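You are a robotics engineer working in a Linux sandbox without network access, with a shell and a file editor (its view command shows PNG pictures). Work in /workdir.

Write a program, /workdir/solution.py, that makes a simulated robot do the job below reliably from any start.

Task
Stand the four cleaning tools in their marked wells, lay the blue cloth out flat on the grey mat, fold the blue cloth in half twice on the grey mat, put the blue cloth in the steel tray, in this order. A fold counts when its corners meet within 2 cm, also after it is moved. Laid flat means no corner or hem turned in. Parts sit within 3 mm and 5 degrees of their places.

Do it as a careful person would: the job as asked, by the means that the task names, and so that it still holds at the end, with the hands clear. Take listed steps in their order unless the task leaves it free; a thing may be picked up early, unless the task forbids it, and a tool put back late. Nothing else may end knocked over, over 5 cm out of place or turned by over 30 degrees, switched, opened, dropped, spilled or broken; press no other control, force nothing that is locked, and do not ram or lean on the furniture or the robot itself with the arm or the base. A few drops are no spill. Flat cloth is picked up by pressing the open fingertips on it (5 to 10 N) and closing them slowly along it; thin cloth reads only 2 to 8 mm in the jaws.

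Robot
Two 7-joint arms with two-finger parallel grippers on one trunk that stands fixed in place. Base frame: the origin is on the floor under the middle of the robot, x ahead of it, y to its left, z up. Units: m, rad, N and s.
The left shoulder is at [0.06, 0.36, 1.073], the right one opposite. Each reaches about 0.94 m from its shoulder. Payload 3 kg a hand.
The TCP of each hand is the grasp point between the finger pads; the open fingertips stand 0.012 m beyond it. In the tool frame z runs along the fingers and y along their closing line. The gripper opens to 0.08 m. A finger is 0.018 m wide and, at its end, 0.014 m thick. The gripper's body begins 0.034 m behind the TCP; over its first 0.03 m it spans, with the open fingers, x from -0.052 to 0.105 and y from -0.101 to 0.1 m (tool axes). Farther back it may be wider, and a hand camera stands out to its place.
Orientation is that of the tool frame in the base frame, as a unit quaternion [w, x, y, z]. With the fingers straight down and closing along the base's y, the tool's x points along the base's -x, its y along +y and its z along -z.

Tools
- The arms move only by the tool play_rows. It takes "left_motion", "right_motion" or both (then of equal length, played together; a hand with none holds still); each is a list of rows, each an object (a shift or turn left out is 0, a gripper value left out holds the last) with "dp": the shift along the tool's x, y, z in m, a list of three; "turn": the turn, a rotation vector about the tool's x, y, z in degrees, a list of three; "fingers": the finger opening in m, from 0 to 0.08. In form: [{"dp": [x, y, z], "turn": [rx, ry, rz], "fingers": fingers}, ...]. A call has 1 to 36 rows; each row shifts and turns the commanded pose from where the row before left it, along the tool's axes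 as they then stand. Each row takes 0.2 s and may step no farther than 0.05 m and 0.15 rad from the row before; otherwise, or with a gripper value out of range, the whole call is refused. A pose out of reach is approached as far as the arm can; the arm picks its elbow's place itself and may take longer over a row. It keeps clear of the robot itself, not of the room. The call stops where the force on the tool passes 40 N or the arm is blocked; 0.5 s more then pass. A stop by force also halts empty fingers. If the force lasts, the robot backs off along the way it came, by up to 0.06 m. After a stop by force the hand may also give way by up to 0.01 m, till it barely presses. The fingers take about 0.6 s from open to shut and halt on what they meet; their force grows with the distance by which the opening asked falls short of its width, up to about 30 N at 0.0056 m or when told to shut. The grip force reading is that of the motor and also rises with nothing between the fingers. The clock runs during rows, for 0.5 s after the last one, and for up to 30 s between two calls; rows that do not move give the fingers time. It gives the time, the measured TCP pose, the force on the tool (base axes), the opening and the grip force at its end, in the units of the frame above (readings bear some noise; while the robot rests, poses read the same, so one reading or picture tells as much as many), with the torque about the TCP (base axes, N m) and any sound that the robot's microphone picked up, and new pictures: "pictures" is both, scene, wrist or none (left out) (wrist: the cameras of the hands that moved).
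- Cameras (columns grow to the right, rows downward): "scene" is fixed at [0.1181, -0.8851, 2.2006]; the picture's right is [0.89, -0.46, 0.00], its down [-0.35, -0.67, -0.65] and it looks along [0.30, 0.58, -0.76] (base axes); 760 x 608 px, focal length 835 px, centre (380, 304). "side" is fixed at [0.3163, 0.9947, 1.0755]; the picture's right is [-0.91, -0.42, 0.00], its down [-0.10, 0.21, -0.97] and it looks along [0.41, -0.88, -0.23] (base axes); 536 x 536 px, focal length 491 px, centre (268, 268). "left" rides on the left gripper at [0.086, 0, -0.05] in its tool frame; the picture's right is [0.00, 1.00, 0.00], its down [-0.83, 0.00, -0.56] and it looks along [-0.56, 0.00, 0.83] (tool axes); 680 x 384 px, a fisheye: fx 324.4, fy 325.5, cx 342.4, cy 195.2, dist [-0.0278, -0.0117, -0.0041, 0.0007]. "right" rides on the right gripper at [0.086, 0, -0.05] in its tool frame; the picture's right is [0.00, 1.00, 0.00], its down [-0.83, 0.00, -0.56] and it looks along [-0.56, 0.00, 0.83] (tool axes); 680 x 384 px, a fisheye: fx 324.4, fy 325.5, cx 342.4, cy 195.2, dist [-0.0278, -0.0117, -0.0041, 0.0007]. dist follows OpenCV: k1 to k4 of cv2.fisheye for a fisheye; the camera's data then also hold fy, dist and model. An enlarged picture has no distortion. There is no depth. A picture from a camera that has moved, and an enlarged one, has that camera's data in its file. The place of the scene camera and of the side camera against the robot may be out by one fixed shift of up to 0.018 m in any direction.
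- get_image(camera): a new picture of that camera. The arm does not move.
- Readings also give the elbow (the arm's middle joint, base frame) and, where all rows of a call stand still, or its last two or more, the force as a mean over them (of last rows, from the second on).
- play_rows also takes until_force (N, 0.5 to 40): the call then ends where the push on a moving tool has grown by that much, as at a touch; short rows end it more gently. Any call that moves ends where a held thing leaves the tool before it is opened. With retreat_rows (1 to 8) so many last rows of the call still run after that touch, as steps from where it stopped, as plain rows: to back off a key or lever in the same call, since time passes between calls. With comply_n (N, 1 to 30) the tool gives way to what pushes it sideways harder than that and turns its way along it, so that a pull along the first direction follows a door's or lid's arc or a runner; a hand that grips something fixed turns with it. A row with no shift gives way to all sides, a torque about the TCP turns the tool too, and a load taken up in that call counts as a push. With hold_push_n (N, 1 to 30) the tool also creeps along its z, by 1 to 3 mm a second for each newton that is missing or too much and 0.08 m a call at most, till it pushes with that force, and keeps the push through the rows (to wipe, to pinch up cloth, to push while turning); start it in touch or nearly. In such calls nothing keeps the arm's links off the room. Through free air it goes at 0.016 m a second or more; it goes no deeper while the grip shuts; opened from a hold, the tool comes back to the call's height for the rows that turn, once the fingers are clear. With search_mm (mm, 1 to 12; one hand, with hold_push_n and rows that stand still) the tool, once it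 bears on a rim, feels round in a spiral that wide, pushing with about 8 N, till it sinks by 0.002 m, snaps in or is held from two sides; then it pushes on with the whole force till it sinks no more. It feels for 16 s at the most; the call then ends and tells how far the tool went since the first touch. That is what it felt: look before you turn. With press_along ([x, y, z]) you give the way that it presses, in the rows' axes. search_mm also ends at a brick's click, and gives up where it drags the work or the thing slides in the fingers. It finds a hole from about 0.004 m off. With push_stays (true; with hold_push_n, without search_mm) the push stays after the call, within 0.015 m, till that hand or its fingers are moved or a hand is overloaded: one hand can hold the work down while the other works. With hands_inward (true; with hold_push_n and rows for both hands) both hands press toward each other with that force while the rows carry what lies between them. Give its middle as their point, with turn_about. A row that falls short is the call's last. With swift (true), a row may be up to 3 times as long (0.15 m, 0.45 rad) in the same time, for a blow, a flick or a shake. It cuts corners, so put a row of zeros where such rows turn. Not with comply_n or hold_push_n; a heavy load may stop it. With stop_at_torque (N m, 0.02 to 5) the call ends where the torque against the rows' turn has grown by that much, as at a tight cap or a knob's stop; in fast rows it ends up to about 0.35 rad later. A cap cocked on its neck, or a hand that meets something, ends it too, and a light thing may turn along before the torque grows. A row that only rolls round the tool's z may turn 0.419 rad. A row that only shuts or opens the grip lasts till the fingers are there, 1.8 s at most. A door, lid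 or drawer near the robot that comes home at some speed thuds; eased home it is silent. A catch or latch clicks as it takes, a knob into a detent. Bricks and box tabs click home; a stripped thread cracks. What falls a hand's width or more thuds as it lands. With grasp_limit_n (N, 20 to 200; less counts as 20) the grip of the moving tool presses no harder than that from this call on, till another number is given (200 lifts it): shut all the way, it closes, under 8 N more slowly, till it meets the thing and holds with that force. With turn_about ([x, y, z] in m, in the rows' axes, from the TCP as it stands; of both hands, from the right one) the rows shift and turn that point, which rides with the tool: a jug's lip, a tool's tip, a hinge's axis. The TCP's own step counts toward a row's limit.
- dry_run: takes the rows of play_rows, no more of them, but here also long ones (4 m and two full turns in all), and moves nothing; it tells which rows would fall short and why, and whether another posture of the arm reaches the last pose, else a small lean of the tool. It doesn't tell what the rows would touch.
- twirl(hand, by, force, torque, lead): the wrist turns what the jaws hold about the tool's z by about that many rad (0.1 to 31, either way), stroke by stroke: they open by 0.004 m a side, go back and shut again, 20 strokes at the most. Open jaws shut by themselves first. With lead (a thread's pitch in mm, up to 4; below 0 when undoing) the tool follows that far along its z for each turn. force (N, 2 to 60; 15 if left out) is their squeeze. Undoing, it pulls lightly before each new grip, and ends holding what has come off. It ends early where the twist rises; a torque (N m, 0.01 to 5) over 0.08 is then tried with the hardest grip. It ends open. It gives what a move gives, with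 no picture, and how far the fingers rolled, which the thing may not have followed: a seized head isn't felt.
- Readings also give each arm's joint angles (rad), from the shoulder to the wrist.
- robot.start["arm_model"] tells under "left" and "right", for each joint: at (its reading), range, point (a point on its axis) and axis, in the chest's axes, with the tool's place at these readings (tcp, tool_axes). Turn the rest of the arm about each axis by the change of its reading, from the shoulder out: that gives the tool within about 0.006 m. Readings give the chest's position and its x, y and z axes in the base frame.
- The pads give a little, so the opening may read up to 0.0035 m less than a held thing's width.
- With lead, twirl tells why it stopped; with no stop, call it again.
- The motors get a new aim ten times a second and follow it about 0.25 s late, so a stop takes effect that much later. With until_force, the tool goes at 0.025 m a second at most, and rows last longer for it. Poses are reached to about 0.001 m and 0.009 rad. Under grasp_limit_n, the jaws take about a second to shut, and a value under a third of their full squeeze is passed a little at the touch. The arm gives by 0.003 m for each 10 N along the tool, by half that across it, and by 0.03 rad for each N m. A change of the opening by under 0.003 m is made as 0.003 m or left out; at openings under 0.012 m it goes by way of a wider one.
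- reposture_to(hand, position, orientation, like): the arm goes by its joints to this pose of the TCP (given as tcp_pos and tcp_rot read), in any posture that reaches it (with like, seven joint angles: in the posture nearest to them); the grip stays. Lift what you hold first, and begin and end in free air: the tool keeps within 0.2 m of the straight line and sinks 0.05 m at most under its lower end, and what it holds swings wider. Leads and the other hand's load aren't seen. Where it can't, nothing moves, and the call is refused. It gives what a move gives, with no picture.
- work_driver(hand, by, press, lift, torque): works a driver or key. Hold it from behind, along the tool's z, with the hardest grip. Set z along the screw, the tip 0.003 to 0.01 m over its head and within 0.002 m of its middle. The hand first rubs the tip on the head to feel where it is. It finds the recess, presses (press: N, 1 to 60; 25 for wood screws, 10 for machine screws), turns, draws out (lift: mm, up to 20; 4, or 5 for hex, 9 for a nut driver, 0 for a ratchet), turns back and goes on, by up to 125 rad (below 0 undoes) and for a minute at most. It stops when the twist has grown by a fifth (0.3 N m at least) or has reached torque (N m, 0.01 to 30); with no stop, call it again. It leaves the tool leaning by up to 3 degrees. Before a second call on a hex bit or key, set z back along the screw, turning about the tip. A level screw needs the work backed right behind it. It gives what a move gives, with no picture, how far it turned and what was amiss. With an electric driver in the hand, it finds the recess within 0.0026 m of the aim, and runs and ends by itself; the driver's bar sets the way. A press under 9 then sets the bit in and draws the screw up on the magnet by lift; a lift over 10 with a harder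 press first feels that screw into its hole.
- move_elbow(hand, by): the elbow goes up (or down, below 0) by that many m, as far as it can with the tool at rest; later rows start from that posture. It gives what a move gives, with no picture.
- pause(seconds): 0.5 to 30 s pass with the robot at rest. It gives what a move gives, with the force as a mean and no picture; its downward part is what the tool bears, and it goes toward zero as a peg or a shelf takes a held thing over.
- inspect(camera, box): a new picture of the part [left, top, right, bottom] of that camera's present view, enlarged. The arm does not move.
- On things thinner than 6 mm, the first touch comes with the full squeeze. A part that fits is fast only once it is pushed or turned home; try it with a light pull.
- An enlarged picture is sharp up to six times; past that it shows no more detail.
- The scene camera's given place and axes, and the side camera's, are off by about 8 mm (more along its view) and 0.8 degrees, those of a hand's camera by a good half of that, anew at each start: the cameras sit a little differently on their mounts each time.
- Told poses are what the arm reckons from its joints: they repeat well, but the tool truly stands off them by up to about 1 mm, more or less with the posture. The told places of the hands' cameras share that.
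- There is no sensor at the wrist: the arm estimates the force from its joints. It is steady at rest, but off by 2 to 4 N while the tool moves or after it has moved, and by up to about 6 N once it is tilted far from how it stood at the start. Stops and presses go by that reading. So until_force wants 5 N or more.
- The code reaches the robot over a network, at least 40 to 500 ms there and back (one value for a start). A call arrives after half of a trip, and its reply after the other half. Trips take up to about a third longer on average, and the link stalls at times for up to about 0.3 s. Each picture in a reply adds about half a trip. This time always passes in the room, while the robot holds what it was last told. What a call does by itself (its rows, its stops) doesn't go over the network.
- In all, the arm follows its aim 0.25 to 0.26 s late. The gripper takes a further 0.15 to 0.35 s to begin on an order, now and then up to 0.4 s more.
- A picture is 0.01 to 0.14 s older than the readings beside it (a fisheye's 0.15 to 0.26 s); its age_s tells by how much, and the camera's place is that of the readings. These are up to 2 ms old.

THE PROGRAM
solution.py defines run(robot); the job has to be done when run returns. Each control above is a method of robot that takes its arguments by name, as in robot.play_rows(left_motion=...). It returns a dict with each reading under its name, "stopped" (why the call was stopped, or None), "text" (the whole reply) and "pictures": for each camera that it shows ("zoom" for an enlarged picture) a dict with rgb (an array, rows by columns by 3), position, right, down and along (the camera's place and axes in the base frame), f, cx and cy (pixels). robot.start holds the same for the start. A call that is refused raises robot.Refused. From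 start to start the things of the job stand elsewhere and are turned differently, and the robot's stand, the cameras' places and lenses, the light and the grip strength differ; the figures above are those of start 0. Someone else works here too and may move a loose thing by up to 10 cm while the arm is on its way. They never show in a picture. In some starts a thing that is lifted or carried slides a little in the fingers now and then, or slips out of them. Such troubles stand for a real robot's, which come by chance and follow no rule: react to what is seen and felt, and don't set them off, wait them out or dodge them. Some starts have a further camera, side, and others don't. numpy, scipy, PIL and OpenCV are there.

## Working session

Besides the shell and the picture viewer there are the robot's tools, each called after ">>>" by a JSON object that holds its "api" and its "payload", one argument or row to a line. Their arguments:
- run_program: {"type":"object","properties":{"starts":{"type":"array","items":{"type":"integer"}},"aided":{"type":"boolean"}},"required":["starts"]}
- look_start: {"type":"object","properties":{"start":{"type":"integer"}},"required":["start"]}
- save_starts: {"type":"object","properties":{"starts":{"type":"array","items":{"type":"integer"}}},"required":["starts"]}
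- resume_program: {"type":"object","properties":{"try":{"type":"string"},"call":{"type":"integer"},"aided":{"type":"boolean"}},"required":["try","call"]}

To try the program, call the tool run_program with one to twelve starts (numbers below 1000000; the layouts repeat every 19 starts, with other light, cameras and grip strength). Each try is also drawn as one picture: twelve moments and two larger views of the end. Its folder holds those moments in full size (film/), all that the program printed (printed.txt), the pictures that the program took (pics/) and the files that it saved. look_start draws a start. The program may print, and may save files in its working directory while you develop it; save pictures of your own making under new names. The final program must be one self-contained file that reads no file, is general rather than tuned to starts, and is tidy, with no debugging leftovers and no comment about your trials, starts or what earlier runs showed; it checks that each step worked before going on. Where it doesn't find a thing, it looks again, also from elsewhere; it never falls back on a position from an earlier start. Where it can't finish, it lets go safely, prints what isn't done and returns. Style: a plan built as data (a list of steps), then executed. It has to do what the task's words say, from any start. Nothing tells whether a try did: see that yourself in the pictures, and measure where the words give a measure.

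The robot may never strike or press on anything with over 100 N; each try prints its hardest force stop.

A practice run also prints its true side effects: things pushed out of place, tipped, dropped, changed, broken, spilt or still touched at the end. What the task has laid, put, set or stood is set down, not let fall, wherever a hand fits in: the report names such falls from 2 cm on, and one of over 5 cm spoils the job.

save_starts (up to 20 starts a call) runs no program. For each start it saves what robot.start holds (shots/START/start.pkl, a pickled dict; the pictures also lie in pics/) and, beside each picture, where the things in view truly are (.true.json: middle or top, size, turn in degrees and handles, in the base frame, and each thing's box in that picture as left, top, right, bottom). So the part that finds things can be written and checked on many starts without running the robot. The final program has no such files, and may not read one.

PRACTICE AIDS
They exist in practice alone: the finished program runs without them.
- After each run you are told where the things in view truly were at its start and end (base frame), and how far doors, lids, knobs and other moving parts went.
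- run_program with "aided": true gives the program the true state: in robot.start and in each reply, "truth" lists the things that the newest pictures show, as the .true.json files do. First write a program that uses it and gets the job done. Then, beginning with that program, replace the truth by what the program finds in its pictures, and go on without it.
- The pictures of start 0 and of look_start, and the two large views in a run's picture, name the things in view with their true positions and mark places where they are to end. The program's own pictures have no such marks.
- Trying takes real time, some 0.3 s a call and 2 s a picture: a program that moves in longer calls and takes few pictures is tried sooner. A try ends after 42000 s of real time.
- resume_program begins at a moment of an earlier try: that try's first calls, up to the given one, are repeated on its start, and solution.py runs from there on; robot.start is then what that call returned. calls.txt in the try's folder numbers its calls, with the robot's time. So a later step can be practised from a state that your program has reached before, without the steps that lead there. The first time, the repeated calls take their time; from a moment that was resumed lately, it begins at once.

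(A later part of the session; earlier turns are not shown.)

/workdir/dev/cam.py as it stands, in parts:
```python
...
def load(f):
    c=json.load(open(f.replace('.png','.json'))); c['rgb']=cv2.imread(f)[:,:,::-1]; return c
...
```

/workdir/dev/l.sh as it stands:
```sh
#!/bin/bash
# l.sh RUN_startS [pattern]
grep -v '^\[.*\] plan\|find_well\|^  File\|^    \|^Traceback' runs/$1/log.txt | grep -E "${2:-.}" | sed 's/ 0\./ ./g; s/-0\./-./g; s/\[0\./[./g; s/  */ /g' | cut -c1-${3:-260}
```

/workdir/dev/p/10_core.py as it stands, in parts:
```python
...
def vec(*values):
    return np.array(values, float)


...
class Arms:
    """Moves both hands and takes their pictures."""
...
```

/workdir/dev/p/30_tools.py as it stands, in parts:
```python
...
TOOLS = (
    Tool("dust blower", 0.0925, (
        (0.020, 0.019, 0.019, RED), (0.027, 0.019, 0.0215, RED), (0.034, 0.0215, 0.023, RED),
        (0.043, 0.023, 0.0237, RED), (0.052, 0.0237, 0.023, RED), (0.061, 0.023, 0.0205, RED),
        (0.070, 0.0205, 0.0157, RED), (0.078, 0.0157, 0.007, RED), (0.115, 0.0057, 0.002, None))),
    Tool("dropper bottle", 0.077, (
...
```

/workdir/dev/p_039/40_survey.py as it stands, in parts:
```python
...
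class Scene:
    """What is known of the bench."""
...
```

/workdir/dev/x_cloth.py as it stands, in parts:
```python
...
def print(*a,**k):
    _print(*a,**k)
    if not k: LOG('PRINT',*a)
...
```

View /workdir/dev/o.jpg

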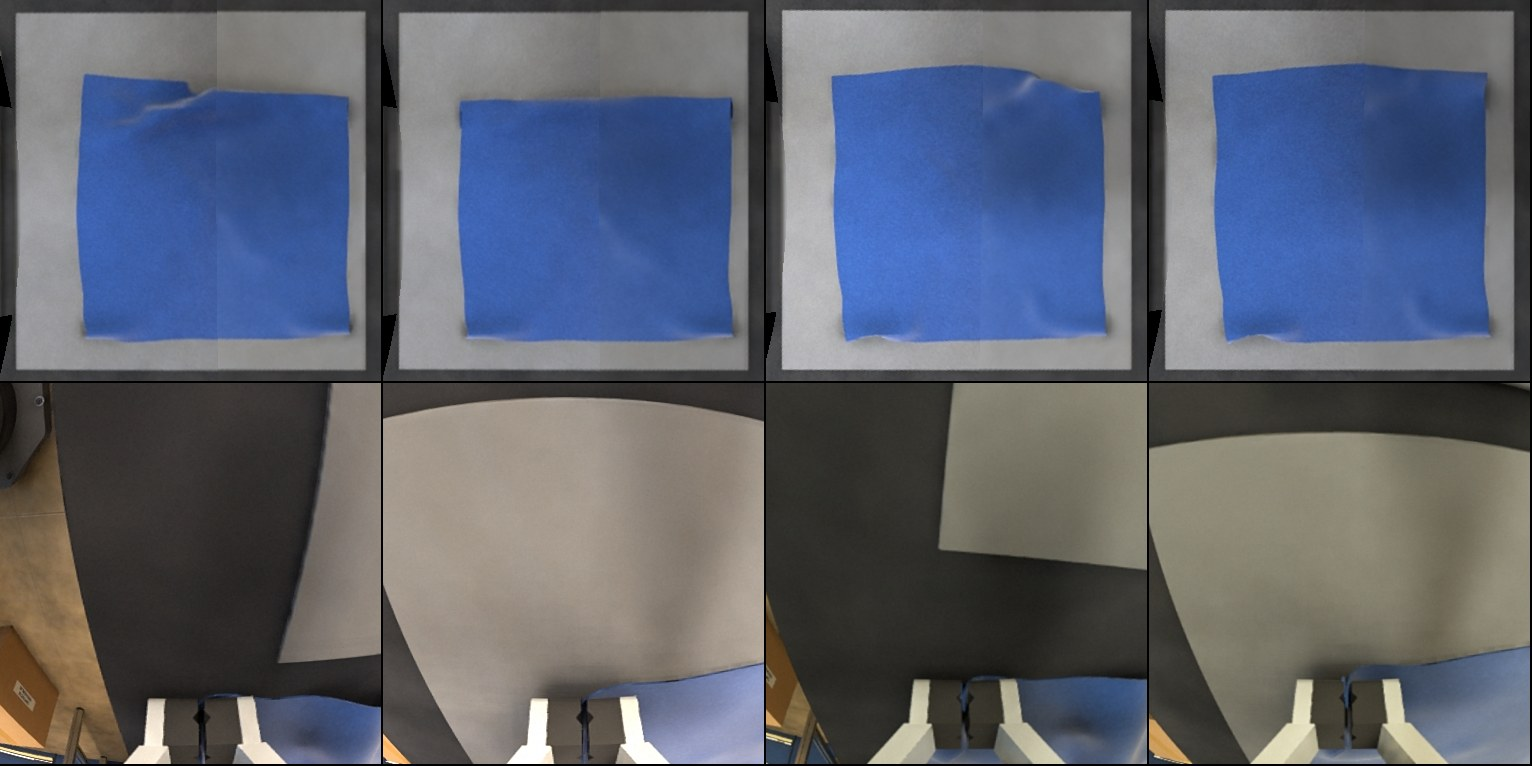

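```bash
cd /workdir; dev/l.sh 041_start44 'REL|find_cloth' 330 | sed -n '3,6p' | cut -c1-100; python3 - <<'E'
import pickle
V=pickle.load(open('runs/041_start44/views.pkl','rb'))
v=[x for x in V if x['n']>45][0]
print(v['n'],v['mount'],v['grey'],v['bench'],v['truth']['blue cloth']['own_corners'])
pickle.dump(v,open('/tmp/v44.pkl','wb'))
open('dev/x_res.py','w').write(f'''
def _setup(robot):
    arms, scene = Arms(robot), Scene()
    arms.mount={{h:np.array(m) for h,m in { {h:m.tolist() for h,m in v['mount'].items()} }.items()}}
    arms.grey={{h:np.array(m,'f4') for h,m in { {h:m.tolist() for h,m in v['grey'].items()} }.items()}}
    arms.bench_height={float(v['bench'])}
    scene.mat=vec(.768,.115,0); scene.leaflet=np.array([[2.,2,2]]); scene.wells={{TOOLS[0]:vec(2,2,0)}}
    arms.yaw={{'left':-90,'right':90}}
    return arms,scene
''')
E
sed -n '44,52p' runs/041_start44/calls.txt
```

```text
[40 96s] REL pinch {'left': [.1, 2.2, -3.0, 2.0], 'right': [-5.2, 23.0, -12.8, 2.0]}
[43 108s] REL laid {'left': [-.2, 2.6, -3.6, 2.0], 'right': [-7.0, 22.2, -13.4, 2.0]}
[49 118s] find_cloth (V49, V49) O(mid [.7515 .0833] turn -1.0 size [281.8, 273.8] area .948 whole Tr
[57 129s] find_cloth (V57, V57) O(mid [.7522 .083 ] turn -.7 size [280.5, 274.5] area .952 whole Tru
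49 {'left': array([ 0.00116643, -0.00163468,  0.00733955, -0.77653288,  0.02901701,
        0.58706757]), 'right': array([ 0.00099397,  0.00083217,  0.00095735, -0.27145878, -0.57330369,
       -0.23268336])} {'left': array([182.70898, 171.22656, 160.40627], dtype=float32), 'right': array([168.56154, 162.75   , 142.35547], dtype=float32)} 0.7392940342329508 [[0.622, -0.052, 0.745], [0.885, -0.057, 0.743], [0.887, 0.219, 0.743], [0.62, 0.21, 0.75]]
44 109.4 s play_rows
45 110.9 s play_rows
46 113.4 s play_rows
47 115.1 s play_rows
48 116.7 s play_rows
49 117.6 s play_rows
50 119.6 s play_rows
51 121.2 s play_rows
52 122.7 s play_rows
```

```bash
cd /workdir; ls; ls dev dev/p; wc -l dev/p/*; cat dev/build.sh
```

```text
dev
pics
runs
shots
solution.py
start0
dev:
S.pkl
base.py
base2.py
base3.py
base4.py
base5.py
base6.py
base7.py
base8.py
base9.py
build.sh
cam.py
crop.py
dr.py
dr2.py
f2.py
fn.py
l.sh
lay.py
lay2.py
lg.sh
m.py
m0.jpg
m1.jpg
m2.jpg
m3.jpg
mk.sh
mont.py
n.py
o.jpg
o2.jpg
off.py
p
p_035
p_039
smoke.py
sumr.py
t1.py
t2.py
t3.py
t4.py
t5.py
t6.py
t7.py
t8.py
t9.py
top.py
tr.py
x_cloth.py
x_collect.py
x_kin.py
x_lay.py
x_log.py
x_prof.py
x_res.py
x_tools.py
zm.py

dev/p:
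10_core.py
20_mat.py
30_tools.py
40_survey.py
50_rack.py
60_cloth_sight.py
70_cloth.py
90_plan.py
  299 dev/p/10_core.py
  109 dev/p/20_mat.py
  306 dev/p/30_tools.py
   62 dev/p/40_survey.py
  310 dev/p/50_rack.py
  104 dev/p/60_cloth_sight.py
  319 dev/p/70_cloth.py
   58 dev/p/90_plan.py
 1567 total
#!/bin/bash
# build.sh [extra dev file]: concatenates dev/p/*.py (and the extra) into solution.py
cd /workdir; python3 - "$@" <<'PY'
import glob,sys,ast
s='\n\n'.join(open(f).read().rstrip('\n')+'\n' for f in sorted(glob.glob('dev/p/*.py'))+sys.argv[1:])
ast.parse(s); open('solution.py','w').write(s); print(s.count('\n'),'lines')
PY
date
```

```bash
cd /workdir; cat dev/p/70_cloth.py
```

```text
# ---------------------------------------------------------------------------- handling the cloth

PINCH = 0.04            # how far the fingers are open before they pinch
TOUCH = 0.015           # the height of the TCP when the fingertips rest on the cloth
LANE = -0.026           # the cloth lies this far to the left of the mat's middle, clear of the tools
FLAT_PLACE, HALF_PLACE, PACKET_PLACE = vec(-0.017, LANE, 0), vec(-0.1, LANE, 0), vec(-0.1, LANE - 0.069, 0)
CLOTH_SEARCHES = (vec(-0.2, -0.33, 0.33), vec(-0.24, -0.05, 0.36), vec(-0.05, -0.3, 0.36), vec(-0.3, -0.42, 0.36))
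HEM_GRIP = 0.013
OVERLAP = 0.007         # the upper layers draw back by this much when they bend round the second fold
PACKET_DIAGONAL = 0.193
OVERHANG = 0.036        # so far the packet's corner can stand out over the bench without drooping
CLAMP_BEARING = 78      # the way the fingers point when they take that corner


def abreast(hand, point, height, inward=X):
    """A pose for work with both hands on a hem: the cameras are on the outer sides."""
    return Pose(level(point) + height * Z, bearing(inward) - 90 * SIDE[hand])


class ClothHands:
    """The looks and moves that all work on the cloth is made of."""

    def __init__(self, arms, scene):
        self.arms, self.scene = arms, scene

    def see(self, poses, middle, reach=0.26):
        """Gives the cloth's outline as seen from some poses, and from higher up if need be."""
        self.arms.rise(HANDS, 0.13)
        views = []
        for more in (0, 0.1):
            views += self.arms.look_from({hand: pose.moved(more * Z) for hand, pose in poses.items()})
            self.scene.cloth = find_cloth(views, middle, reach + more, reach + more)
            if self.scene.cloth and self.scene.cloth.whole:
                return self.scene.cloth
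        raise Trouble("the cloth is not where it should be")

    def see_with_both(self, middle, inward=X):
        along = np.cross(Z, inward)
        return self.see({hand: abreast(hand, middle + 0.11 * SIDE[hand] * along, 0.23, inward) for hand in HANDS}, middle)

    def search(self):
        """Looks for the cloth all over the bench, with the right hand."""
        park(self.arms, self.scene, HANDS)
        views = []
        for place in CLOTH_SEARCHES:
            views += self.arms.look_from({"right": Pose(self.scene.mat + place, 0)})
            cloth = find_cloth(views, self.scene.mat - 0.18 * Y, 0.3, 0.41)
            if cloth and cloth.whole:
                return cloth
        raise Trouble("the cloth is not to be seen")

    def glide(self, ways, counts):
        """Leads hands that hold the cloth through their poses."""
        reachable = {hand: [self.arms.in_reach(hand, pose) for pose in way] for hand, way in ways.items()}
        self.arms.follow(reachable, counts, persist=True)

    def shift(self, hands, shifts, counts):
        """Moves the hands to places given from where they are."""
        self.glide({hand: [self.arms.pose(hand).moved(shift) for shift in shifts] for hand in hands}, counts)

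    def holds(self, hand):
        return 0.0006 < self.arms.opening(hand) < 0.018

    def check_hold(self, hands):
        if not all(map(self.holds, hands)):
            raise Trouble("the cloth is not in the fingers")

    def bear_down(self, poses, opening, force):
        """Sets the fingertips on the cloth and presses them down."""
        if min(clearance(pose.at_height(TOUCH), opening, self.scene.obstacles()) for pose in poses.values()) < 0:
            raise Trouble("there is no room for the hands on the cloth")
        self.arms.move({hand: pose.at_height(0.13) for hand, pose in poses.items()}, fingers=opening)
        self.arms.follow({hand: [pose.at_height(0.037), pose.at_height(TOUCH + 0.004)]
                          for hand, pose in poses.items()}, [3, 2])
        self.arms.press(poses, force)

    def stroke(self, hand, way, counts, force):
        """Slides the fingertips along, pressing all the while."""
        height = self.arms.pose(hand).at[2]
        self.arms.follow({hand: [pose.at_height(height) for pose in way]}, counts, hold_push_n=force)
        self.shift([hand], [0.06 * Z], [3])

    def pinch(self, grips, opening=PINCH, draw=0 * X):
        """Closes the pressed fingertips slowly along the cloth. With a direction to draw in,
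        the finger ahead stays where it is and the other one scoops."""
        widths = [opening, *np.arange(opening - 0.004, 0.0035, -0.004), 0, 0, 0, 0]
        for _ in range(2):
            self.bear_down(grips, opening, 8)
            rows = {hand: [{"fingers": float(after),
                            "dp": (grip.axes.T @ draw * (before - after) / 2 + 0.00002 * (-1) ** k * X).tolist()}
                           for k, (before, after) in enumerate(zip(widths, widths[1:]))]
                    for hand, grip in grips.items()}
            self.arms.play(rows, persist=True, hold_push_n=8)
            grips = {hand: grip for hand, grip in grips.items() if not self.holds(hand)}
            if not grips:
                return
        raise Trouble("the fingers did not get hold of the cloth")

    def recover(self):
        """Lays down what the hands hold, and lifts them clear."""
        holding, mat = list(filter(self.holds, HANDS)), self.scene.mat
        if holding:
            poses = {hand: self.arms.pose(hand) for hand in holding}
            low, high = mat + vec(-0.17, -0.42, 0.02), mat + vec(-0.05, 0.1, 0.02)
            ends = {hand: [Pose(np.clip(pose.at - pose.at[2] * X, low, high), pose.yaw)] for hand, pose in poses.items()}
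            self.arms.play(self.arms.rows(ends, [20]), persist=True, until_force=10)
            self.arms.set_fingers(holding, PINCH)
        self.arms.rise(HANDS, 0.16)


class Folding(ClothHands):
    """Lays the cloth out on the mat and folds it."""

    def smooth_back(self, ends, inward):
        """Strokes what lies on top of the heap away from the hem."""
        start = Pose(ends["left"] + 0.087 * inward + 0.069 * np.cross(inward, Z), bearing(inward) + 90)
        self.bear_down({"right": start}, 0, 5)
        self.stroke("right", [start.moved(0.07 * inward)], [7], 5)

    def draw_over_mat(self, grips, path, counts, turn=0):
        """Leads both hands along the mat, by (x from its middle, height), as far apart as they
        gripped. The path may be turned about its end."""
        span, last = apart(grips["left"].at, grips["right"].at) + 0.001, path[-1][0]
        ends = {hand: self.scene.mat + vec(last, LANE, 0) + span / 2 * heading(turn + 90 * SIDE[hand]) for hand in HANDS}
        self.glide({hand: [abreast(hand, end + (x - last) * heading(turn), height, heading(turn)) for x, height in path]
                    for hand, end in ends.items()}, counts)

    def lay_out(self):
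        """Lifts the cloth by the ends of a hem, and draws it over the mat as it comes down."""
        heap = self.search()
        ends, inward = heap.near_hem()
        if heap.area < 0.8 * CLOTH ** 2:
            self.smooth_back(ends, inward)
        ends, inward = self.see_with_both((ends["left"] + ends["right"]) / 2 + 0.06 * inward, inward).near_hem()
        along = np.cross(Z, inward)
        grips = {hand: abreast(hand, ends[hand] + HEM_GRIP * inward - 0.014 * SIDE[hand] * along, 0, inward)
                 for hand in HANDS}
        self.pinch(grips)
        self.glide({hand: [grip.at_height(0.06), grip.moved(0.03 * inward + 0.3 * Z)]
                    for hand, grip in grips.items()}, [3, 9])
        self.check_hold(HANDS)
        self.draw_over_mat(grips, ((-0.1, 0.3), (0.123, 0.277), (0.123, 0.242), (0.043, 0.172), (-0.037, 0.097),
                                   (-0.1, 0.042), (-0.125, 0.019)), [9, 8, 1, 4, 4, 4, 3], 2.5)
        self.arms.press(HANDS, 5)
        self.arms.play({hand: [{"dp": (self.arms.pose(hand).axes.T @ X * -0.003).tolist(), "fingers": 0.005 * k}
                               for k in range(1, 9)] + [{}] for hand in HANDS}, persist=True, hold_push_n=5)
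        self.shift(HANDS, [0.03 * Z, 0.15 * Z], [2, 3])
        self.iron(self.see_with_both(self.scene.mat + FLAT_PLACE))

    def iron(self, cloth):
        """Presses the marks of the pinch out of the near corners."""
        spots = {hand: cloth.corner(-1, SIDE[hand]) + 0.016 * cloth.ahead - 0.012 * SIDE[hand] * cloth.left
                 for hand in HANDS}
        self.bear_down({hand: abreast(hand, spot, 0) for hand, spot in spots.items()}, 0, 6)
        self.arms.press(HANDS, 15)
        self.shift(HANDS, [0.06 * Z], [2])

    def check_flat(self):
        cloth = self.see_with_both(self.scene.mat + FLAT_PLACE)
        if not cloth.within(self.scene.mat, MAT_HALF + 0.003):
            raise Trouble("the cloth is not all on the mat")
        corners = [cloth.corner(ahead, left) for ahead in (-1, 1) for left in (-1, 1)]
        self.note("flat", [cloth.angle_at(corner) for corner in corners])
        if cloth.area < 0.93 * CLOTH ** 2 or max(map(cloth.angle_at, corners)) > 112:
            raise Trouble("a corner or hem of the cloth is turned in")

    def far_hem(self):
        """The far corners by hand, and the directions ahead and to the left that they give."""
        far = {hand: self.scene.cloth.corner(1, SIDE[hand]) for hand in HANDS}
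        left = unit(far["left"] - far["right"])
        return far, np.cross(left, Z), left

    def fold_first(self):
        """Lifts the cloth by the ends of its middle line, so that it hangs double, and lays it down."""
        far, ahead, left = self.far_hem()
        spots = {hand: far[hand] - 0.136 * ahead - 0.016 * SIDE[hand] * left for hand in HANDS}
        grips = {hand: self.arms.in_reach(hand, abreast(hand, spot, TOUCH, ahead)) for hand, spot in spots.items()}
        self.pinch(grips)
        self.glide({hand: [grip.at_height(0.05), grip.at_height(0.15)] for hand, grip in grips.items()}, [3, 6])
        self.check_hold(HANDS)
        self.draw_over_mat(grips, ((-0.001, 0.145), (-0.031, 0.121), (-0.119, 0.043), (-0.149, 0.019)), [9, 5, 7, 3])
        self.arms.set_fingers(HANDS, 0.05)
        self.shift(HANDS, [0.004 * Z] + [vec(-0.045, 0, height) for height in (0.004, 0.034, 0.13)], [1, 4, 2, 3])

    def check_half(self):
        middle = self.scene.mat + HALF_PLACE
        cloth = self.see({"left": abreast("left", middle + 0.06 * Y, 0.21),
                          "right": abreast("right", middle + vec(0.05, -0.28, 0), 0.24)}, middle)
        self.note("half", [cloth.angle_at(cloth.corner(1, left)) for left in (-1, 1)])
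        if not (0.125 < cloth.size[0] < 0.158 and 0.26 < cloth.size[1] < 0.292):
            raise Trouble("the corners of the first fold do not meet")

    def fold_second(self):
        """Scoops up the left end of the folded cloth and turns it over on to the right end."""
        far, ahead, left = self.far_hem()
        sites = far["left"] - np.outer(np.linspace(0.059, 0.079, 7), ahead) + CLOTH_TOP * Z
        edge = level(np.median(trace(self.scene.cloth.views[0], sites, np.tile(left, (7, 1)), 0.012, blueness)[0], 0))
        self.note("edge", edge, far)
        yaw, taken = bearing(ahead), 0.036
        radius = CLOTH / 2 - taken

        def arc(foot, angles):
            return [Pose(foot + radius * np.cos(np.radians(angle)) * left
                         + (0.022 + 0.85 * radius * np.sin(np.radians(angle))) * Z, yaw) for angle in angles]

        self.pinch({"left": Pose(edge - 0.0155 * left, yaw).leant(1.6, bearing(-left))}, 0.041, -left)
        self.glide({"left": arc(level(self.arms.pose("left").at) - radius * left, (15, 30, 50, 70, 90))}, [2] * 5)
        self.check_hold(["left"])
        right_end = find_cloth([self.arms.look("right")], far["right"] - 0.05 * ahead, 0.12, 0.06)
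        corner = right_end.outermost(ahead - left) if right_end else far["right"]
        self.note("corner", corner)
        self.glide({"right": [PARKED["right"].moved(self.scene.mat)]}, [1])
        end = Pose(corner - 0.062 * ahead + (taken - OVERLAP) * left + 0.032 * Z, yaw)
        self.glide({"left": arc(level(end.at) + radius * left, (110, 130, 150)) + [end]}, [2, 1, 1, 4])
        self.arms.set_fingers(["left"], 0.04)
        self.shift(["left"], [0.004 * Z, 0.002 * Z - 0.051 * left, 0.058 * Z - 0.051 * left], [1, 6, 3])

    def note(self, *values):
        pass


class Stowing(ClothHands):
    """Takes the folded cloth, here called the packet, to the tray. A pinch from above would
    spread its layers, so its open corner is slid over the bench's edge and clamped there."""

    def see_packet(self, pose, middle):
        packet = self.see({"right": pose}, middle, 0.2)
        self.note("packet", packet)
        if not 0.12 < min(packet.size) <= max(packet.size) < 0.168:
            raise Trouble("the corners of the second fold do not meet")
        return packet

    def check_packet(self):
        park(self.arms, self.scene, ["left"])
        middle = self.scene.mat + PACKET_PLACE
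        self.see_packet(Pose(middle + 0.2 * Z, 0).leant(20, 180), middle)

    def locate_tray(self):
        views, usual = [], self.scene.mat + vec(0.145, -0.325, 0)
        for place in (vec(-0.085, 0, 0.3), vec(-0.16, 0.08, 0.34), vec(-0.16, -0.1, 0.34)):
            views += self.arms.look_from({"right": Pose(usual + place, 0).leant(15, 0)})
            self.scene.tray = find_tray(views, usual)
            if self.scene.tray:
                return
        raise Trouble("the tray is not to be seen")

    def over_edge(self, y):
        """The pose from which the right camera looks straight down at the bench's edge."""
        return Pose(vec(self.scene.mat[0] - 0.105, y + 0.075, 0.25), 90).leant(10, -90)

    def slide_to_edge(self):
        """Turns the packet's open corner to the right and slides it out over the bench's edge."""
        packet, mat = self.scene.cloth, self.scene.mat
        view, = self.arms.look_from({"right": self.over_edge(mat[1] - 0.52)})
        self.scene.edge = find_right_edge(view, mat + vec(-0.105, -0.38, 0))
        outward = unit(packet.ahead - packet.left)
        start = Pose(packet.corner(1, -1) - PACKET_DIAGONAL / 2 * outward, bearing(-outward))
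        end = vec(mat[0] - 0.105, self.scene.edge - OVERHANG, 0) + PACKET_DIAGONAL / 2 * heading(CLAMP_BEARING)
        self.bear_down({"right": start}, 0.07, 5)
        way = [Pose(vec(end[0], start.at[1] - 0.12, 0), CLAMP_BEARING), Pose(end, CLAMP_BEARING)]
        self.stroke("right", way, [12, 20], 5)

    def overhang(self):
        """Looks at the packet; gives its open corner and how far that stands out."""
        middle = vec(self.scene.mat[0] - 0.1, self.scene.edge + 0.06, 0)
        corner = self.see_packet(self.over_edge(self.scene.edge - OVERHANG), middle).outermost(-heading(CLAMP_BEARING))
        self.note("overhang", corner, self.scene.edge - corner[1])
        return corner, self.scene.edge - corner[1]

    def check_at_edge(self):
        if not 0.027 < self.overhang()[1] < 0.05:
            raise Trouble("the cloth's corner does not stand out over the bench as it should")

    def clamp_corner(self):
        """Takes the open corner by its faces, with the hand nearly level, and lifts the packet.
        Gives the length that hangs down."""
        corner, overhang = self.overhang()
        inward, depth = heading(CLAMP_BEARING), min(0.022, overhang - 0.015)
        hanging = PACKET_DIAGONAL - depth

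        def pose(along, height, tilt):
            return Pose(corner + (depth + along) * inward + height * Z, CLAMP_BEARING + 90).leant(tilt, CLAMP_BEARING)

        self.arms.follow({"right": [pose(-0.09, 0.13, 70), pose(-0.066, 0.026, 70), pose(0, 0.002, 70)]}, [4, 4, 5], 0.06)
        self.arms.set_fingers(["right"], 0)
        self.check_hold(["right"])
        self.arms.follow({"right": [pose(0.003, 0.032, 70), pose(0.045, 0.11, 62), pose(hanging - 0.05, hanging + 0.05, 60)]},
                         [3, 6, 8], persist=True)
        self.check_hold(["right"])
        return hanging

    def put_in_tray(self):
        """Lowers the packet's tip into the far right corner, and lays it toward the near left one."""
        self.locate_tray()
        hanging = self.clamp_corner()
        tray, turn = self.scene.tray
        back = heading(turn - 45)
        end = tray + (0.117 - hanging) * back
        path = ((hanging - 0.035, hanging + 0.045, 65, 22), (hanging - 0.004, hanging + 0.004, 65, 22),
                (hanging - 0.03, hanging - 0.024, 55, 15), (0.06, 0.072, 33, 5), (0.025, 0.042, 22, 0), (0, 0.028, 14, 0))
        way = [Pose(end + along * back + height * Z, turn + 45 + veer).leant(tilt, turn - 45 + veer)
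               for along, height, tilt, veer in path]
        nearer = next((shift for shift in np.arange(0, 0.022, 0.002)
                       if self.arms.reaches("right", way[1].moved(-shift * X))), 0.022) * X
        way = [pose.moved(-nearer) for pose in way]
        self.arms.follow({"right": way[:2] + [self.arms.in_reach("right", pose) for pose in way[2:]]},
                         [10, 4, 2, 6, 3, 3], persist=True)
        self.arms.set_fingers(["right"], 0.03)
        sweep = 0.5 * nearer - 0.025 * back
        self.shift(["right"], [0.006 * Z, 0.008 * Z + sweep, 0.03 * Z + 1.3 * sweep, 0.06 * Z + 1.3 * sweep], [1, 4, 2, 1])

    def check_in_tray(self):
        tray, turn = self.scene.tray
        packet = self.see_packet(Pose(tray + vec(-0.1, 0, 0.26), 0), tray)
        if not packet.within(tray, vec(TRAY_HALF, TRAY_HALF, 0), turn):
            raise Trouble("the cloth is not all in the tray")

    def note(self, *values):
        pass
```

```bash
cd /workdir; cat dev/p/10_core.py; cat dev/p/60_cloth_sight.py; cat dev/p/90_plan.py
```

```text
"""Stands four cleaning tools in their wells, then lays out, folds and puts away a cloth.

Places are given as (x, y, height): x and y in the robot's base frame, the height above the
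bench top. Lengths are in metres and angles in degrees. All is found with the hand cameras.
"""
import itertools
import re
from dataclasses import dataclass, field
from functools import cached_property, partial
from operator import itemgetter

import cv2
import numpy as np
from scipy.ndimage import gaussian_filter1d
from scipy.optimize import least_squares
from scipy.spatial.transform import Rotation

X, Y, Z = np.eye(3)
HANDS = ("left", "right")
SIDE = {"left": 1, "right": -1}

SHOULDER = {hand: np.array([0.06, 0.36 * SIDE[hand], 1.073]) for hand in HANDS}
WRIST_REACH = 0.708             # farthest distance of the wrist from the shoulder
FINGERTIP = 0.012               # the fingertips stand this far beyond the TCP
USUAL_BENCH_HEIGHT = 0.74       # where the search for the bench top begins
WIDE_OPEN = 0.08
CAMERA = np.array([0.086, 0, -0.05])      # the hand camera's place in the hand
OUT_OF_REACH = "a pose is out of reach"


class Trouble(Exception):
    """A step did not work out."""


# ---------------------------------------------------------------------------- geometry

def vec(*values):
    return np.array(values, float)


def unit(v):
    return v / (np.linalg.norm(v, axis=-1, keepdims=True) + 1e-15)


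def level(p):
    """The point of the bench top under p."""
    return vec(p[0], p[1], 0)


def apart(p, q):
    """Distance as seen from above."""
    return float(np.hypot(p[0] - q[0], p[1] - q[1]))


def heading(angle):
    return vec(np.cos(np.radians(angle)), np.sin(np.radians(angle)), 0)


def bearing(v):
    return float(np.degrees(np.arctan2(v[1], v[0])))


def wrap(angle, period=360):
    return (angle + period / 2) % period - period / 2


def turned(rotation_vector):
    return Rotation.from_rotvec(rotation_vector, degrees=True).as_matrix()


@dataclass(frozen=True)
class Pose:
    """A hand's pose. At yaw 0 the fingers close along y and the camera is on the near side;
    the tilt is a level rotation vector that swings the fingers away from straight down."""
    at: np.ndarray
    yaw: float
    tilt: np.ndarray = field(default_factory=lambda: np.zeros(3))

    @staticmethod
    def of(at, axes, near_yaw):
        swing = np.cross(-Z, axes[:, 2])
        tilt = unit(swing) * np.degrees(np.arctan2(np.linalg.norm(swing), -axes[2, 2]))
        return Pose(at, near_yaw + wrap(bearing(turned(-tilt) @ -axes[:, 0]) - near_yaw), tilt)

    @cached_property
    def axes(self):
        return turned(self.tilt) @ turned(self.yaw * Z) @ np.diag([-1.0, 1.0, -1.0])

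    def to(self, at):
        return Pose(at, self.yaw, self.tilt)

    def moved(self, shift):
        return self.to(self.at + shift)

    def at_height(self, height):
        return self.to(level(self.at) + height * Z)

    def leant(self, angle, toward):
        """The same pose with the fingers swung by an angle toward a bearing."""
        return Pose(self.at, self.yaw, self.tilt + angle * np.cross(heading(toward), Z))

    def blend(self, other, share):
        return Pose(self.at + share * (other.at - self.at),
                    self.yaw + share * (other.yaw - self.yaw),
                    self.tilt + share * (other.tilt - self.tilt))


# ---------------------------------------------------------------------------- cameras

class View:
    """A picture of a hand camera, with the correction of that camera's mount."""

    def __init__(self, arms, hand, picture):
        self.arms, self.hand, self.picture = arms, hand, picture
        self.tool_axes = arms.pose(hand).axes
        self.rgb = np.asarray(picture["rgb"], np.float32)

    def camera(self):
        """The camera's place, and its axes (right, down, along) as columns."""
        mount, told = self.arms.mount[self.hand], self.picture
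        place = told["position"] + self.tool_axes @ mount[:3] - self.arms.bench_height * Z
        axes = np.column_stack([told["right"], told["down"], told["along"]])
        return place, turned(self.tool_axes @ mount[3:]) @ axes

    def _lens(self, angle):
        return angle * np.polyval([*self.picture["dist"][::-1], 1], angle ** 2)

    def pixels(self, points):
        place, axes = self.camera()
        x, y, z = np.moveaxis((points - place) @ axes, -1, 0)
        radius = np.hypot(x, y) + 1e-12
        scale = self._lens(np.minimum(np.arctan2(radius, z), 1.3)) / radius
        told = self.picture
        return np.stack([told["cx"] + told["f"] * x * scale,
                         told["cy"] + told["fy"] * y * scale], -1)

    def rays(self, pixels):
        told = self.picture
        x, y = (pixels[..., 0] - told["cx"]) / told["f"], (pixels[..., 1] - told["cy"]) / told["fy"]
        radius = np.hypot(x, y) + 1e-12
        table = np.linspace(0, 1.3, 400)
        angle = np.interp(radius, self._lens(table), table)
        scale = np.sin(angle) / radius
        return np.stack([x * scale, y * scale, np.cos(angle)], -1) @ self.camera()[1].T

    def points(self, pixels, height):
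        """Where the pixels' rays meet a level plane."""
        place, rays = self.camera()[0], self.rays(pixels)
        return place + rays * ((height - place[2]) / rays[..., 2])[..., None]

    def shows(self, points):
        """Which points lie inside the lens's circle and are not hidden by the hand."""
        u, v = np.moveaxis(self.pixels(points), -1, 0)
        u, rows = u - self.picture["cx"], self.rgb.shape[0]
        return ((np.hypot(u, v - self.picture["cy"]) < 325) & (v > 2)
                & (v < np.where(abs(u) < 70, rows - 12, 268)))

    def colours(self, points):
        """White-balanced colours at an array of points."""
        pixels = self.pixels(points).reshape(-1, 2)
        table = np.resize(pixels, (len(pixels) // 1000 + 1, 1000, 2)).astype(np.float32)
        colours = cv2.remap(self.rgb, table, None, cv2.INTER_LINEAR).reshape(-1, 3)[:len(pixels)]
        return colours.reshape(points.shape) / self.arms.grey[self.hand]


class Grid:
    """A level raster of points round a centre; rows run along x and columns along y."""

    def __init__(self, centre, reach_x, reach_y, step):
        self.step = step
        half_x, half_y = round(reach_x / step), round(reach_y / step)
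        self.origin = centre - step * vec(half_x, half_y, 0)
        rows, columns = np.mgrid[:2 * half_x + 1, :2 * half_y + 1]
        self.points = self.place(rows, columns)

    def place(self, row, column):
        return self.origin + self.step * (np.multiply.outer(row, X) + np.multiply.outer(column, Y))

    def best(self, score):
        return self.place(*np.unravel_index(np.argmax(score), score.shape))


# ---------------------------------------------------------------------------- arms

class Arms:
    """Moves both hands and takes their pictures."""

    def __init__(self, robot):
        self.robot, self.reply = robot, robot.start
        self.bench_height = USUAL_BENCH_HEIGHT
        self.mount = {hand: np.zeros(6) for hand in HANDS}
        self.grey = {hand: np.full(3, 140.0, np.float32) for hand in HANDS}
        self.yaw = dict.fromkeys(HANDS, 0.0)

    def pose(self, hand):
        w, x, y, z = self.reply[hand + "_tcp_rot"]
        axes = Rotation.from_quat([x, y, z, w]).as_matrix()
        return Pose.of(self.reply[hand + "_tcp_pos"] - self.bench_height * Z, axes, self.yaw[hand])

    def opening(self, hand):
        return self.reply[hand + "_opening"]

    def push(self, hand):
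        return self.reply[hand + "_force"][2]

    def reaches(self, hand, pose, limit=WRIST_REACH):
        fingers = pose.axes[:, 2]
        arm = pose.at + self.bench_height * Z - 0.207 * fingers - SHOULDER[hand]
        along = arm @ fingers
        return np.hypot(along, np.linalg.norm(arm - along * fingers) - 0.088) < limit

    @staticmethod
    def allowed_yaw(hand, pose):
        """The yaw nearest to the pose's that the wrist allows, with some room to spare."""
        limits = bearing(pose.at - SHOULDER[hand]) + SIDE[hand] * vec(-185, 100)
        return np.clip(pose.yaw, *sorted(limits))

    def in_reach(self, hand, pose):
        """The pose, leant outward no more than the arm needs."""
        outward = bearing(pose.at - SHOULDER[hand])
        for angle in range(0, 50, 2):
            if self.reaches(hand, pose.leant(angle, outward)):
                break
        return pose.leant(angle, outward)

    def play(self, rows, pictures="none", persist=False, **options):
        """Plays rows for one hand or both, and gives the reason if they were stopped. With
        persist, they go on when a hold seems to be lost, as it often does with thin cloth."""
        done, total = 0, len(next(iter(rows.values())))
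        while done < total:
            part = {hand + "_motion": motion[done:done + 36] for hand, motion in rows.items()}
            last = done + 36 >= total
            self.reply = self.robot.play_rows(**part, pictures=pictures if last else "none", **options)
            for hand in rows:       # the yaw is counted on past half a turn, from the rows' middle
                self.yaw[hand] -= sum(row["turn"][2] for row in part[hand + "_motion"] if "turn" in row) / 2
                self.yaw[hand] = self.pose(hand).yaw
            stop = self.reply["stopped"] or (OUT_OF_REACH if "out of reach" in self.reply["text"] else None)
            row = re.search(r"row (\d+)", stop or "")
            if stop and not (persist and "left the tool" in stop):
                return stop
            done += int(row.group(1)) if row else 36
        return None

    def rows(self, ways, counts, fingers=None):
        """Rows that lead each hand through its poses, with at least so many rows a leg."""
        now = {hand: self.pose(hand) for hand in ways}
        rows = {hand: [] for hand in ways}
        for leg, count in enumerate(counts):
            for hand, way in ways.items():
                start, goal = now[hand], way[leg]
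                angle = np.hypot(goal.yaw - start.yaw, np.linalg.norm(goal.tilt - start.tilt))
                count = max(count, int(np.linalg.norm(goal.at - start.at) / 0.048) + 1, int(angle / 7.5) + 1)
            for hand, way in ways.items():
                poses = [now[hand].blend(way[leg], k / count) for k in range(count + 1)]
                for before, after in zip(poses, poses[1:]):
                    turn = Rotation.from_matrix(before.axes.T @ after.axes).as_rotvec(degrees=True)
                    row = {"dp": (before.axes.T @ (after.at - before.at)).tolist(), "turn": turn.tolist()}
                    rows[hand].append(row if fingers is None else {**row, "fingers": float(fingers)})
                now[hand] = way[leg]
        return rows

    def follow(self, ways, counts, fingers=None, roughly=False, **options):
        """Leads the hands through free air. A stop on the way is trouble, and so is a pose
        out of reach, unless it is enough to get there roughly."""
        stop = self.play(self.rows(ways, counts, fingers), **options)
        if stop and not (roughly and stop == OUT_OF_REACH):
            raise Trouble(stop)

    def move(self, goals, step=0.04, fingers=None, **options):
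        count = max(np.linalg.norm(goal.at - self.pose(hand).at) for hand, goal in goals.items()) / step
        self.follow({hand: [goal] for hand, goal in goals.items()}, [int(count) + 1], fingers, **options)

    def rise(self, hands, height, fingers=None):
        low = [hand for hand in hands if self.pose(hand).at[2] < height - 0.005]
        if low:
            self.move({hand: self.in_reach(hand, self.pose(hand).at_height(height)) for hand in low},
                      0.03, fingers)

    def set_fingers(self, hands, opening, **options):
        self.play({hand: [{"fingers": float(opening)}] for hand in hands}, persist=True, **options)

    def press(self, hands, force):
        for _ in range(4):
            self.play({hand: [{}] * 4 for hand in hands}, persist=True, hold_push_n=force)
            if min(self.push(hand) for hand in hands) > 0.75 * force:
                return

    def look(self, hand):
        """A picture from where the hand is."""
        self.play({hand: [{}]}, pictures="wrist", persist=True)
        return View(self, hand, self.reply["pictures"][hand])

    def look_from(self, poses):
        """Pictures from a pose of one hand or of both, with the fingers out of the way."""
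        goals = {hand: self.in_reach(hand, Pose(pose.at, self.allowed_yaw(hand, pose), pose.tilt))
                 for hand, pose in poses.items()}
        self.move(goals, 0.048, WIDE_OPEN, roughly=True)
        self.play({hand: [{}] for hand in poses}, pictures="wrist")
        return [View(self, hand, self.reply["pictures"][hand]) for hand in poses]
# ---------------------------------------------------------------------------- finding the cloth and the tray

CLOTH = 0.276           # the length of a hem
CLOTH_TOP = 0.003
TRAY_HALF = 0.105
TRAY_RIM = 0.025
TRAY_FLOOR = 0.004


def blueness(colours):
    return (colours[..., 2] - colours[..., 0]) / (colours[..., 2] + colours[..., 0] + 0.15)


def from_above(views, grid, tone):
    """A tone at each point, by the view that looks down on it most steeply; nan where none does."""
    slants = [np.where(view.shows(grid.points), unit(grid.points - view.camera()[0])[..., 2], 0) for view in views]
    tones = np.array([tone(view.colours(grid.points)) for view in views])
    return np.where(np.min(slants, 0) < -0.5, np.take_along_axis(tones, np.argmin(slants, 0)[None], 0)[0], np.nan)


class Outline:
    """The cloth as seen from above: the points of its rim, and the smallest rectangle round it."""

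    def __init__(self, rim, whole, views):
        self.rim, self.whole, self.views = rim, whole, views
        self.contour = rim[:, :2].astype(np.float32)
        self.area = cv2.contourArea(self.contour)
        middle, _, turn = cv2.minAreaRect(self.contour * 1000)
        self.middle = level(middle) / 1000
        self.ahead, self.left = heading(wrap(turn, 90)), heading(wrap(turn, 90) + 90)
        self.size = np.ptp(rim @ self.ahead), np.ptp(rim @ self.left)

    def outermost(self, direction):
        extent = self.rim @ unit(direction)
        return self.rim[extent > extent.max() - 0.0007].mean(0)

    def corner(self, ahead, left):
        return self.outermost(ahead * self.ahead + left * self.left)

    def angle_at(self, point, radius=0.025):
        """The angle that the cloth fills round a point of its rim."""
        return 2 * sum(self.inside(point + radius * heading(angle)) > 0 for angle in range(0, 360, 2))

    def within(self, middle, half, turn=0):
        """Whether the cloth lies inside a rectangle."""
        return (abs((self.rim - middle) @ turned(turn * Z)) <= half).all()

    def inside(self, point):
        """How far a point lies inside the rim; below 0 if it is outside."""
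        return cv2.pointPolygonTest(self.contour, (float(point[0]), float(point[1])), True)

    def near_hem(self):
        """The two points on the robot's side that look most like the ends of a hem that lies
        straight: by hand, and with the direction that leads from the hem into the cloth."""
        tips = {tuple(self.outermost(heading(angle))) for angle in range(0, 360, 15)}

        def likeness(ends):
            right, left = np.array(ends)
            span, along = apart(right, left), unit(left - right)
            inward = np.cross(along, Z)
            if inward[0] < 0.4 or not 0.17 < span < CLOTH + 0.012:
                return -np.inf
            hem = [abs(self.inside(point)) < 0.005 for point in np.linspace(right, left, 20)]
            sides = [abs(self.inside(end + step * inward)) < 0.005 for end in (right, left) for step in (0.012, 0.024)]
            behind = max((right - self.rim) @ inward)
            return np.mean(hem) + 0.4 * np.mean(sides) + 8 * min(span, CLOTH - 0.008) - 8 * behind + 0.3 * inward[0]

        ends = max(itertools.permutations(tips, 2), key=likeness)
        if likeness(ends) == -np.inf:
            raise Trouble("the cloth offers nothing to take it by")
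        right, left = np.array(ends)
        return {"left": left, "right": right}, np.cross(unit(left - right), Z)


def find_cloth(views, middle, reach_x, reach_y):
    """The outline of the largest blue patch on the bench, or None."""
    grid = Grid(level(middle) + CLOTH_TOP * Z, reach_x, reach_y, 0.0008)
    blue = from_above(views, grid, blueness)
    unseen = cv2.dilate(np.pad(np.isnan(blue)[1:-1, 1:-1], 1, constant_values=True).astype(np.uint8), np.ones((5, 5)))
    mask = cv2.morphologyEx((np.nan_to_num(blue) > 0.16).astype(np.uint8), cv2.MORPH_OPEN, np.ones((3, 3)))
    patches = cv2.findContours(mask, cv2.RETR_EXTERNAL, cv2.CHAIN_APPROX_NONE)[0]
    patch = max(patches, key=cv2.contourArea, default=None)
    if patch is None or cv2.contourArea(patch) * grid.step ** 2 < 0.004:
        return None
    columns, rows = patch[:, 0].T
    return Outline(grid.place(rows, columns) - CLOTH_TOP * Z, not unseen[rows, columns].any(), views)


def find_tray(views, middle):
    """The middle and the turn of the tray, or None."""
    rim, normals = outline(np.zeros(3), vec(TRAY_HALF, TRAY_HALF, 0), 12)
    grid = Grid(level(middle) + TRAY_RIM * Z, 0.26, 0.26, 0.002)
    return find_shape(views, grid, rim, normals, range(-42, 46, 3), 0.003)


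def find_right_edge(view, start):
    """The y of the bench's right edge, which is sought from a bare point of the bench on."""
    points = level(start) + np.arange(0, 0.4, 0.0005)[:, None, None] * -Y + np.linspace(-0.05, 0.05, 21)[:, None] * X
    colours = np.median(view.colours(points), 1)
    unlike = np.linalg.norm(colours - np.median(colours[:60], 0), axis=1) * view.shows(points).all(1)
    beyond = np.flatnonzero(np.convolve(unlike > 0.12, np.ones(30), "valid") == 30)
    if not len(beyond):
        raise Trouble("the bench's edge is not to be seen")
    return points[beyond[0], 0, 1]
# ---------------------------------------------------------------------------- the plan

@dataclass
class Step:
    """An action with its check, and the way to free the hands after trouble. A step that
    builds on the one before it goes back to that one if its result does not hold any more."""
    goal: str
    action: callable
    recover: callable
    check: callable = lambda: None
    tries: int = 3
    builds_on: bool = False


def make_plan(robot):
    arms, scene = Arms(robot), Scene()
    racking, folding, stowing = Racking(arms, scene), Folding(arms, scene), Stowing(arms, scene)
    lift_hands = partial(arms.rise, HANDS, 0.2)
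    return [
        Step("find the mat and the wells", partial(survey, arms, scene), lift_hands),
        Step("stand the four tools in their wells", racking.stand_all, racking.recover, tries=10),
        Step("set the right camera by the mat", partial(set_right_camera, arms, scene), lift_hands),
        Step("lay the cloth out flat on the mat", folding.lay_out, folding.recover, folding.check_flat, tries=4),
        Step("fold the cloth in half", folding.fold_first, folding.recover, folding.check_half, builds_on=True),
        Step("fold the cloth in half again", folding.fold_second, folding.recover, stowing.check_packet, builds_on=True),
        Step("slide the cloth to the bench's edge", stowing.slide_to_edge, stowing.recover, stowing.check_at_edge,
             builds_on=True),
        Step("put the cloth in the tray", stowing.put_in_tray, stowing.recover, stowing.check_in_tray, builds_on=True),
        Step("take the hands away", partial(park, arms, scene, HANDS), lift_hands),
    ]


def works(robot, *actions):
    """Runs some actions; tells whether they all went without trouble."""
    try:
        for action in actions:
            action()
    except (Trouble, robot.Refused) as trouble:
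        print("Trouble:", trouble)
        return False
    return True


def run(robot):
    plan, index = make_plan(robot), 0
    while index < len(plan) and plan[index].tries > 0:
        step = plan[index]
        step.tries -= 1
        if works(robot, step.action, step.check):
            index += 1
            continue
        works(robot, step.recover)
        while plan[index].builds_on and not works(robot, plan[index - 1].check):
            index -= 1
    for step in plan[index:]:
        print("Not done:", step.goal)
    if index == len(plan):
        print("The job is done.")
```

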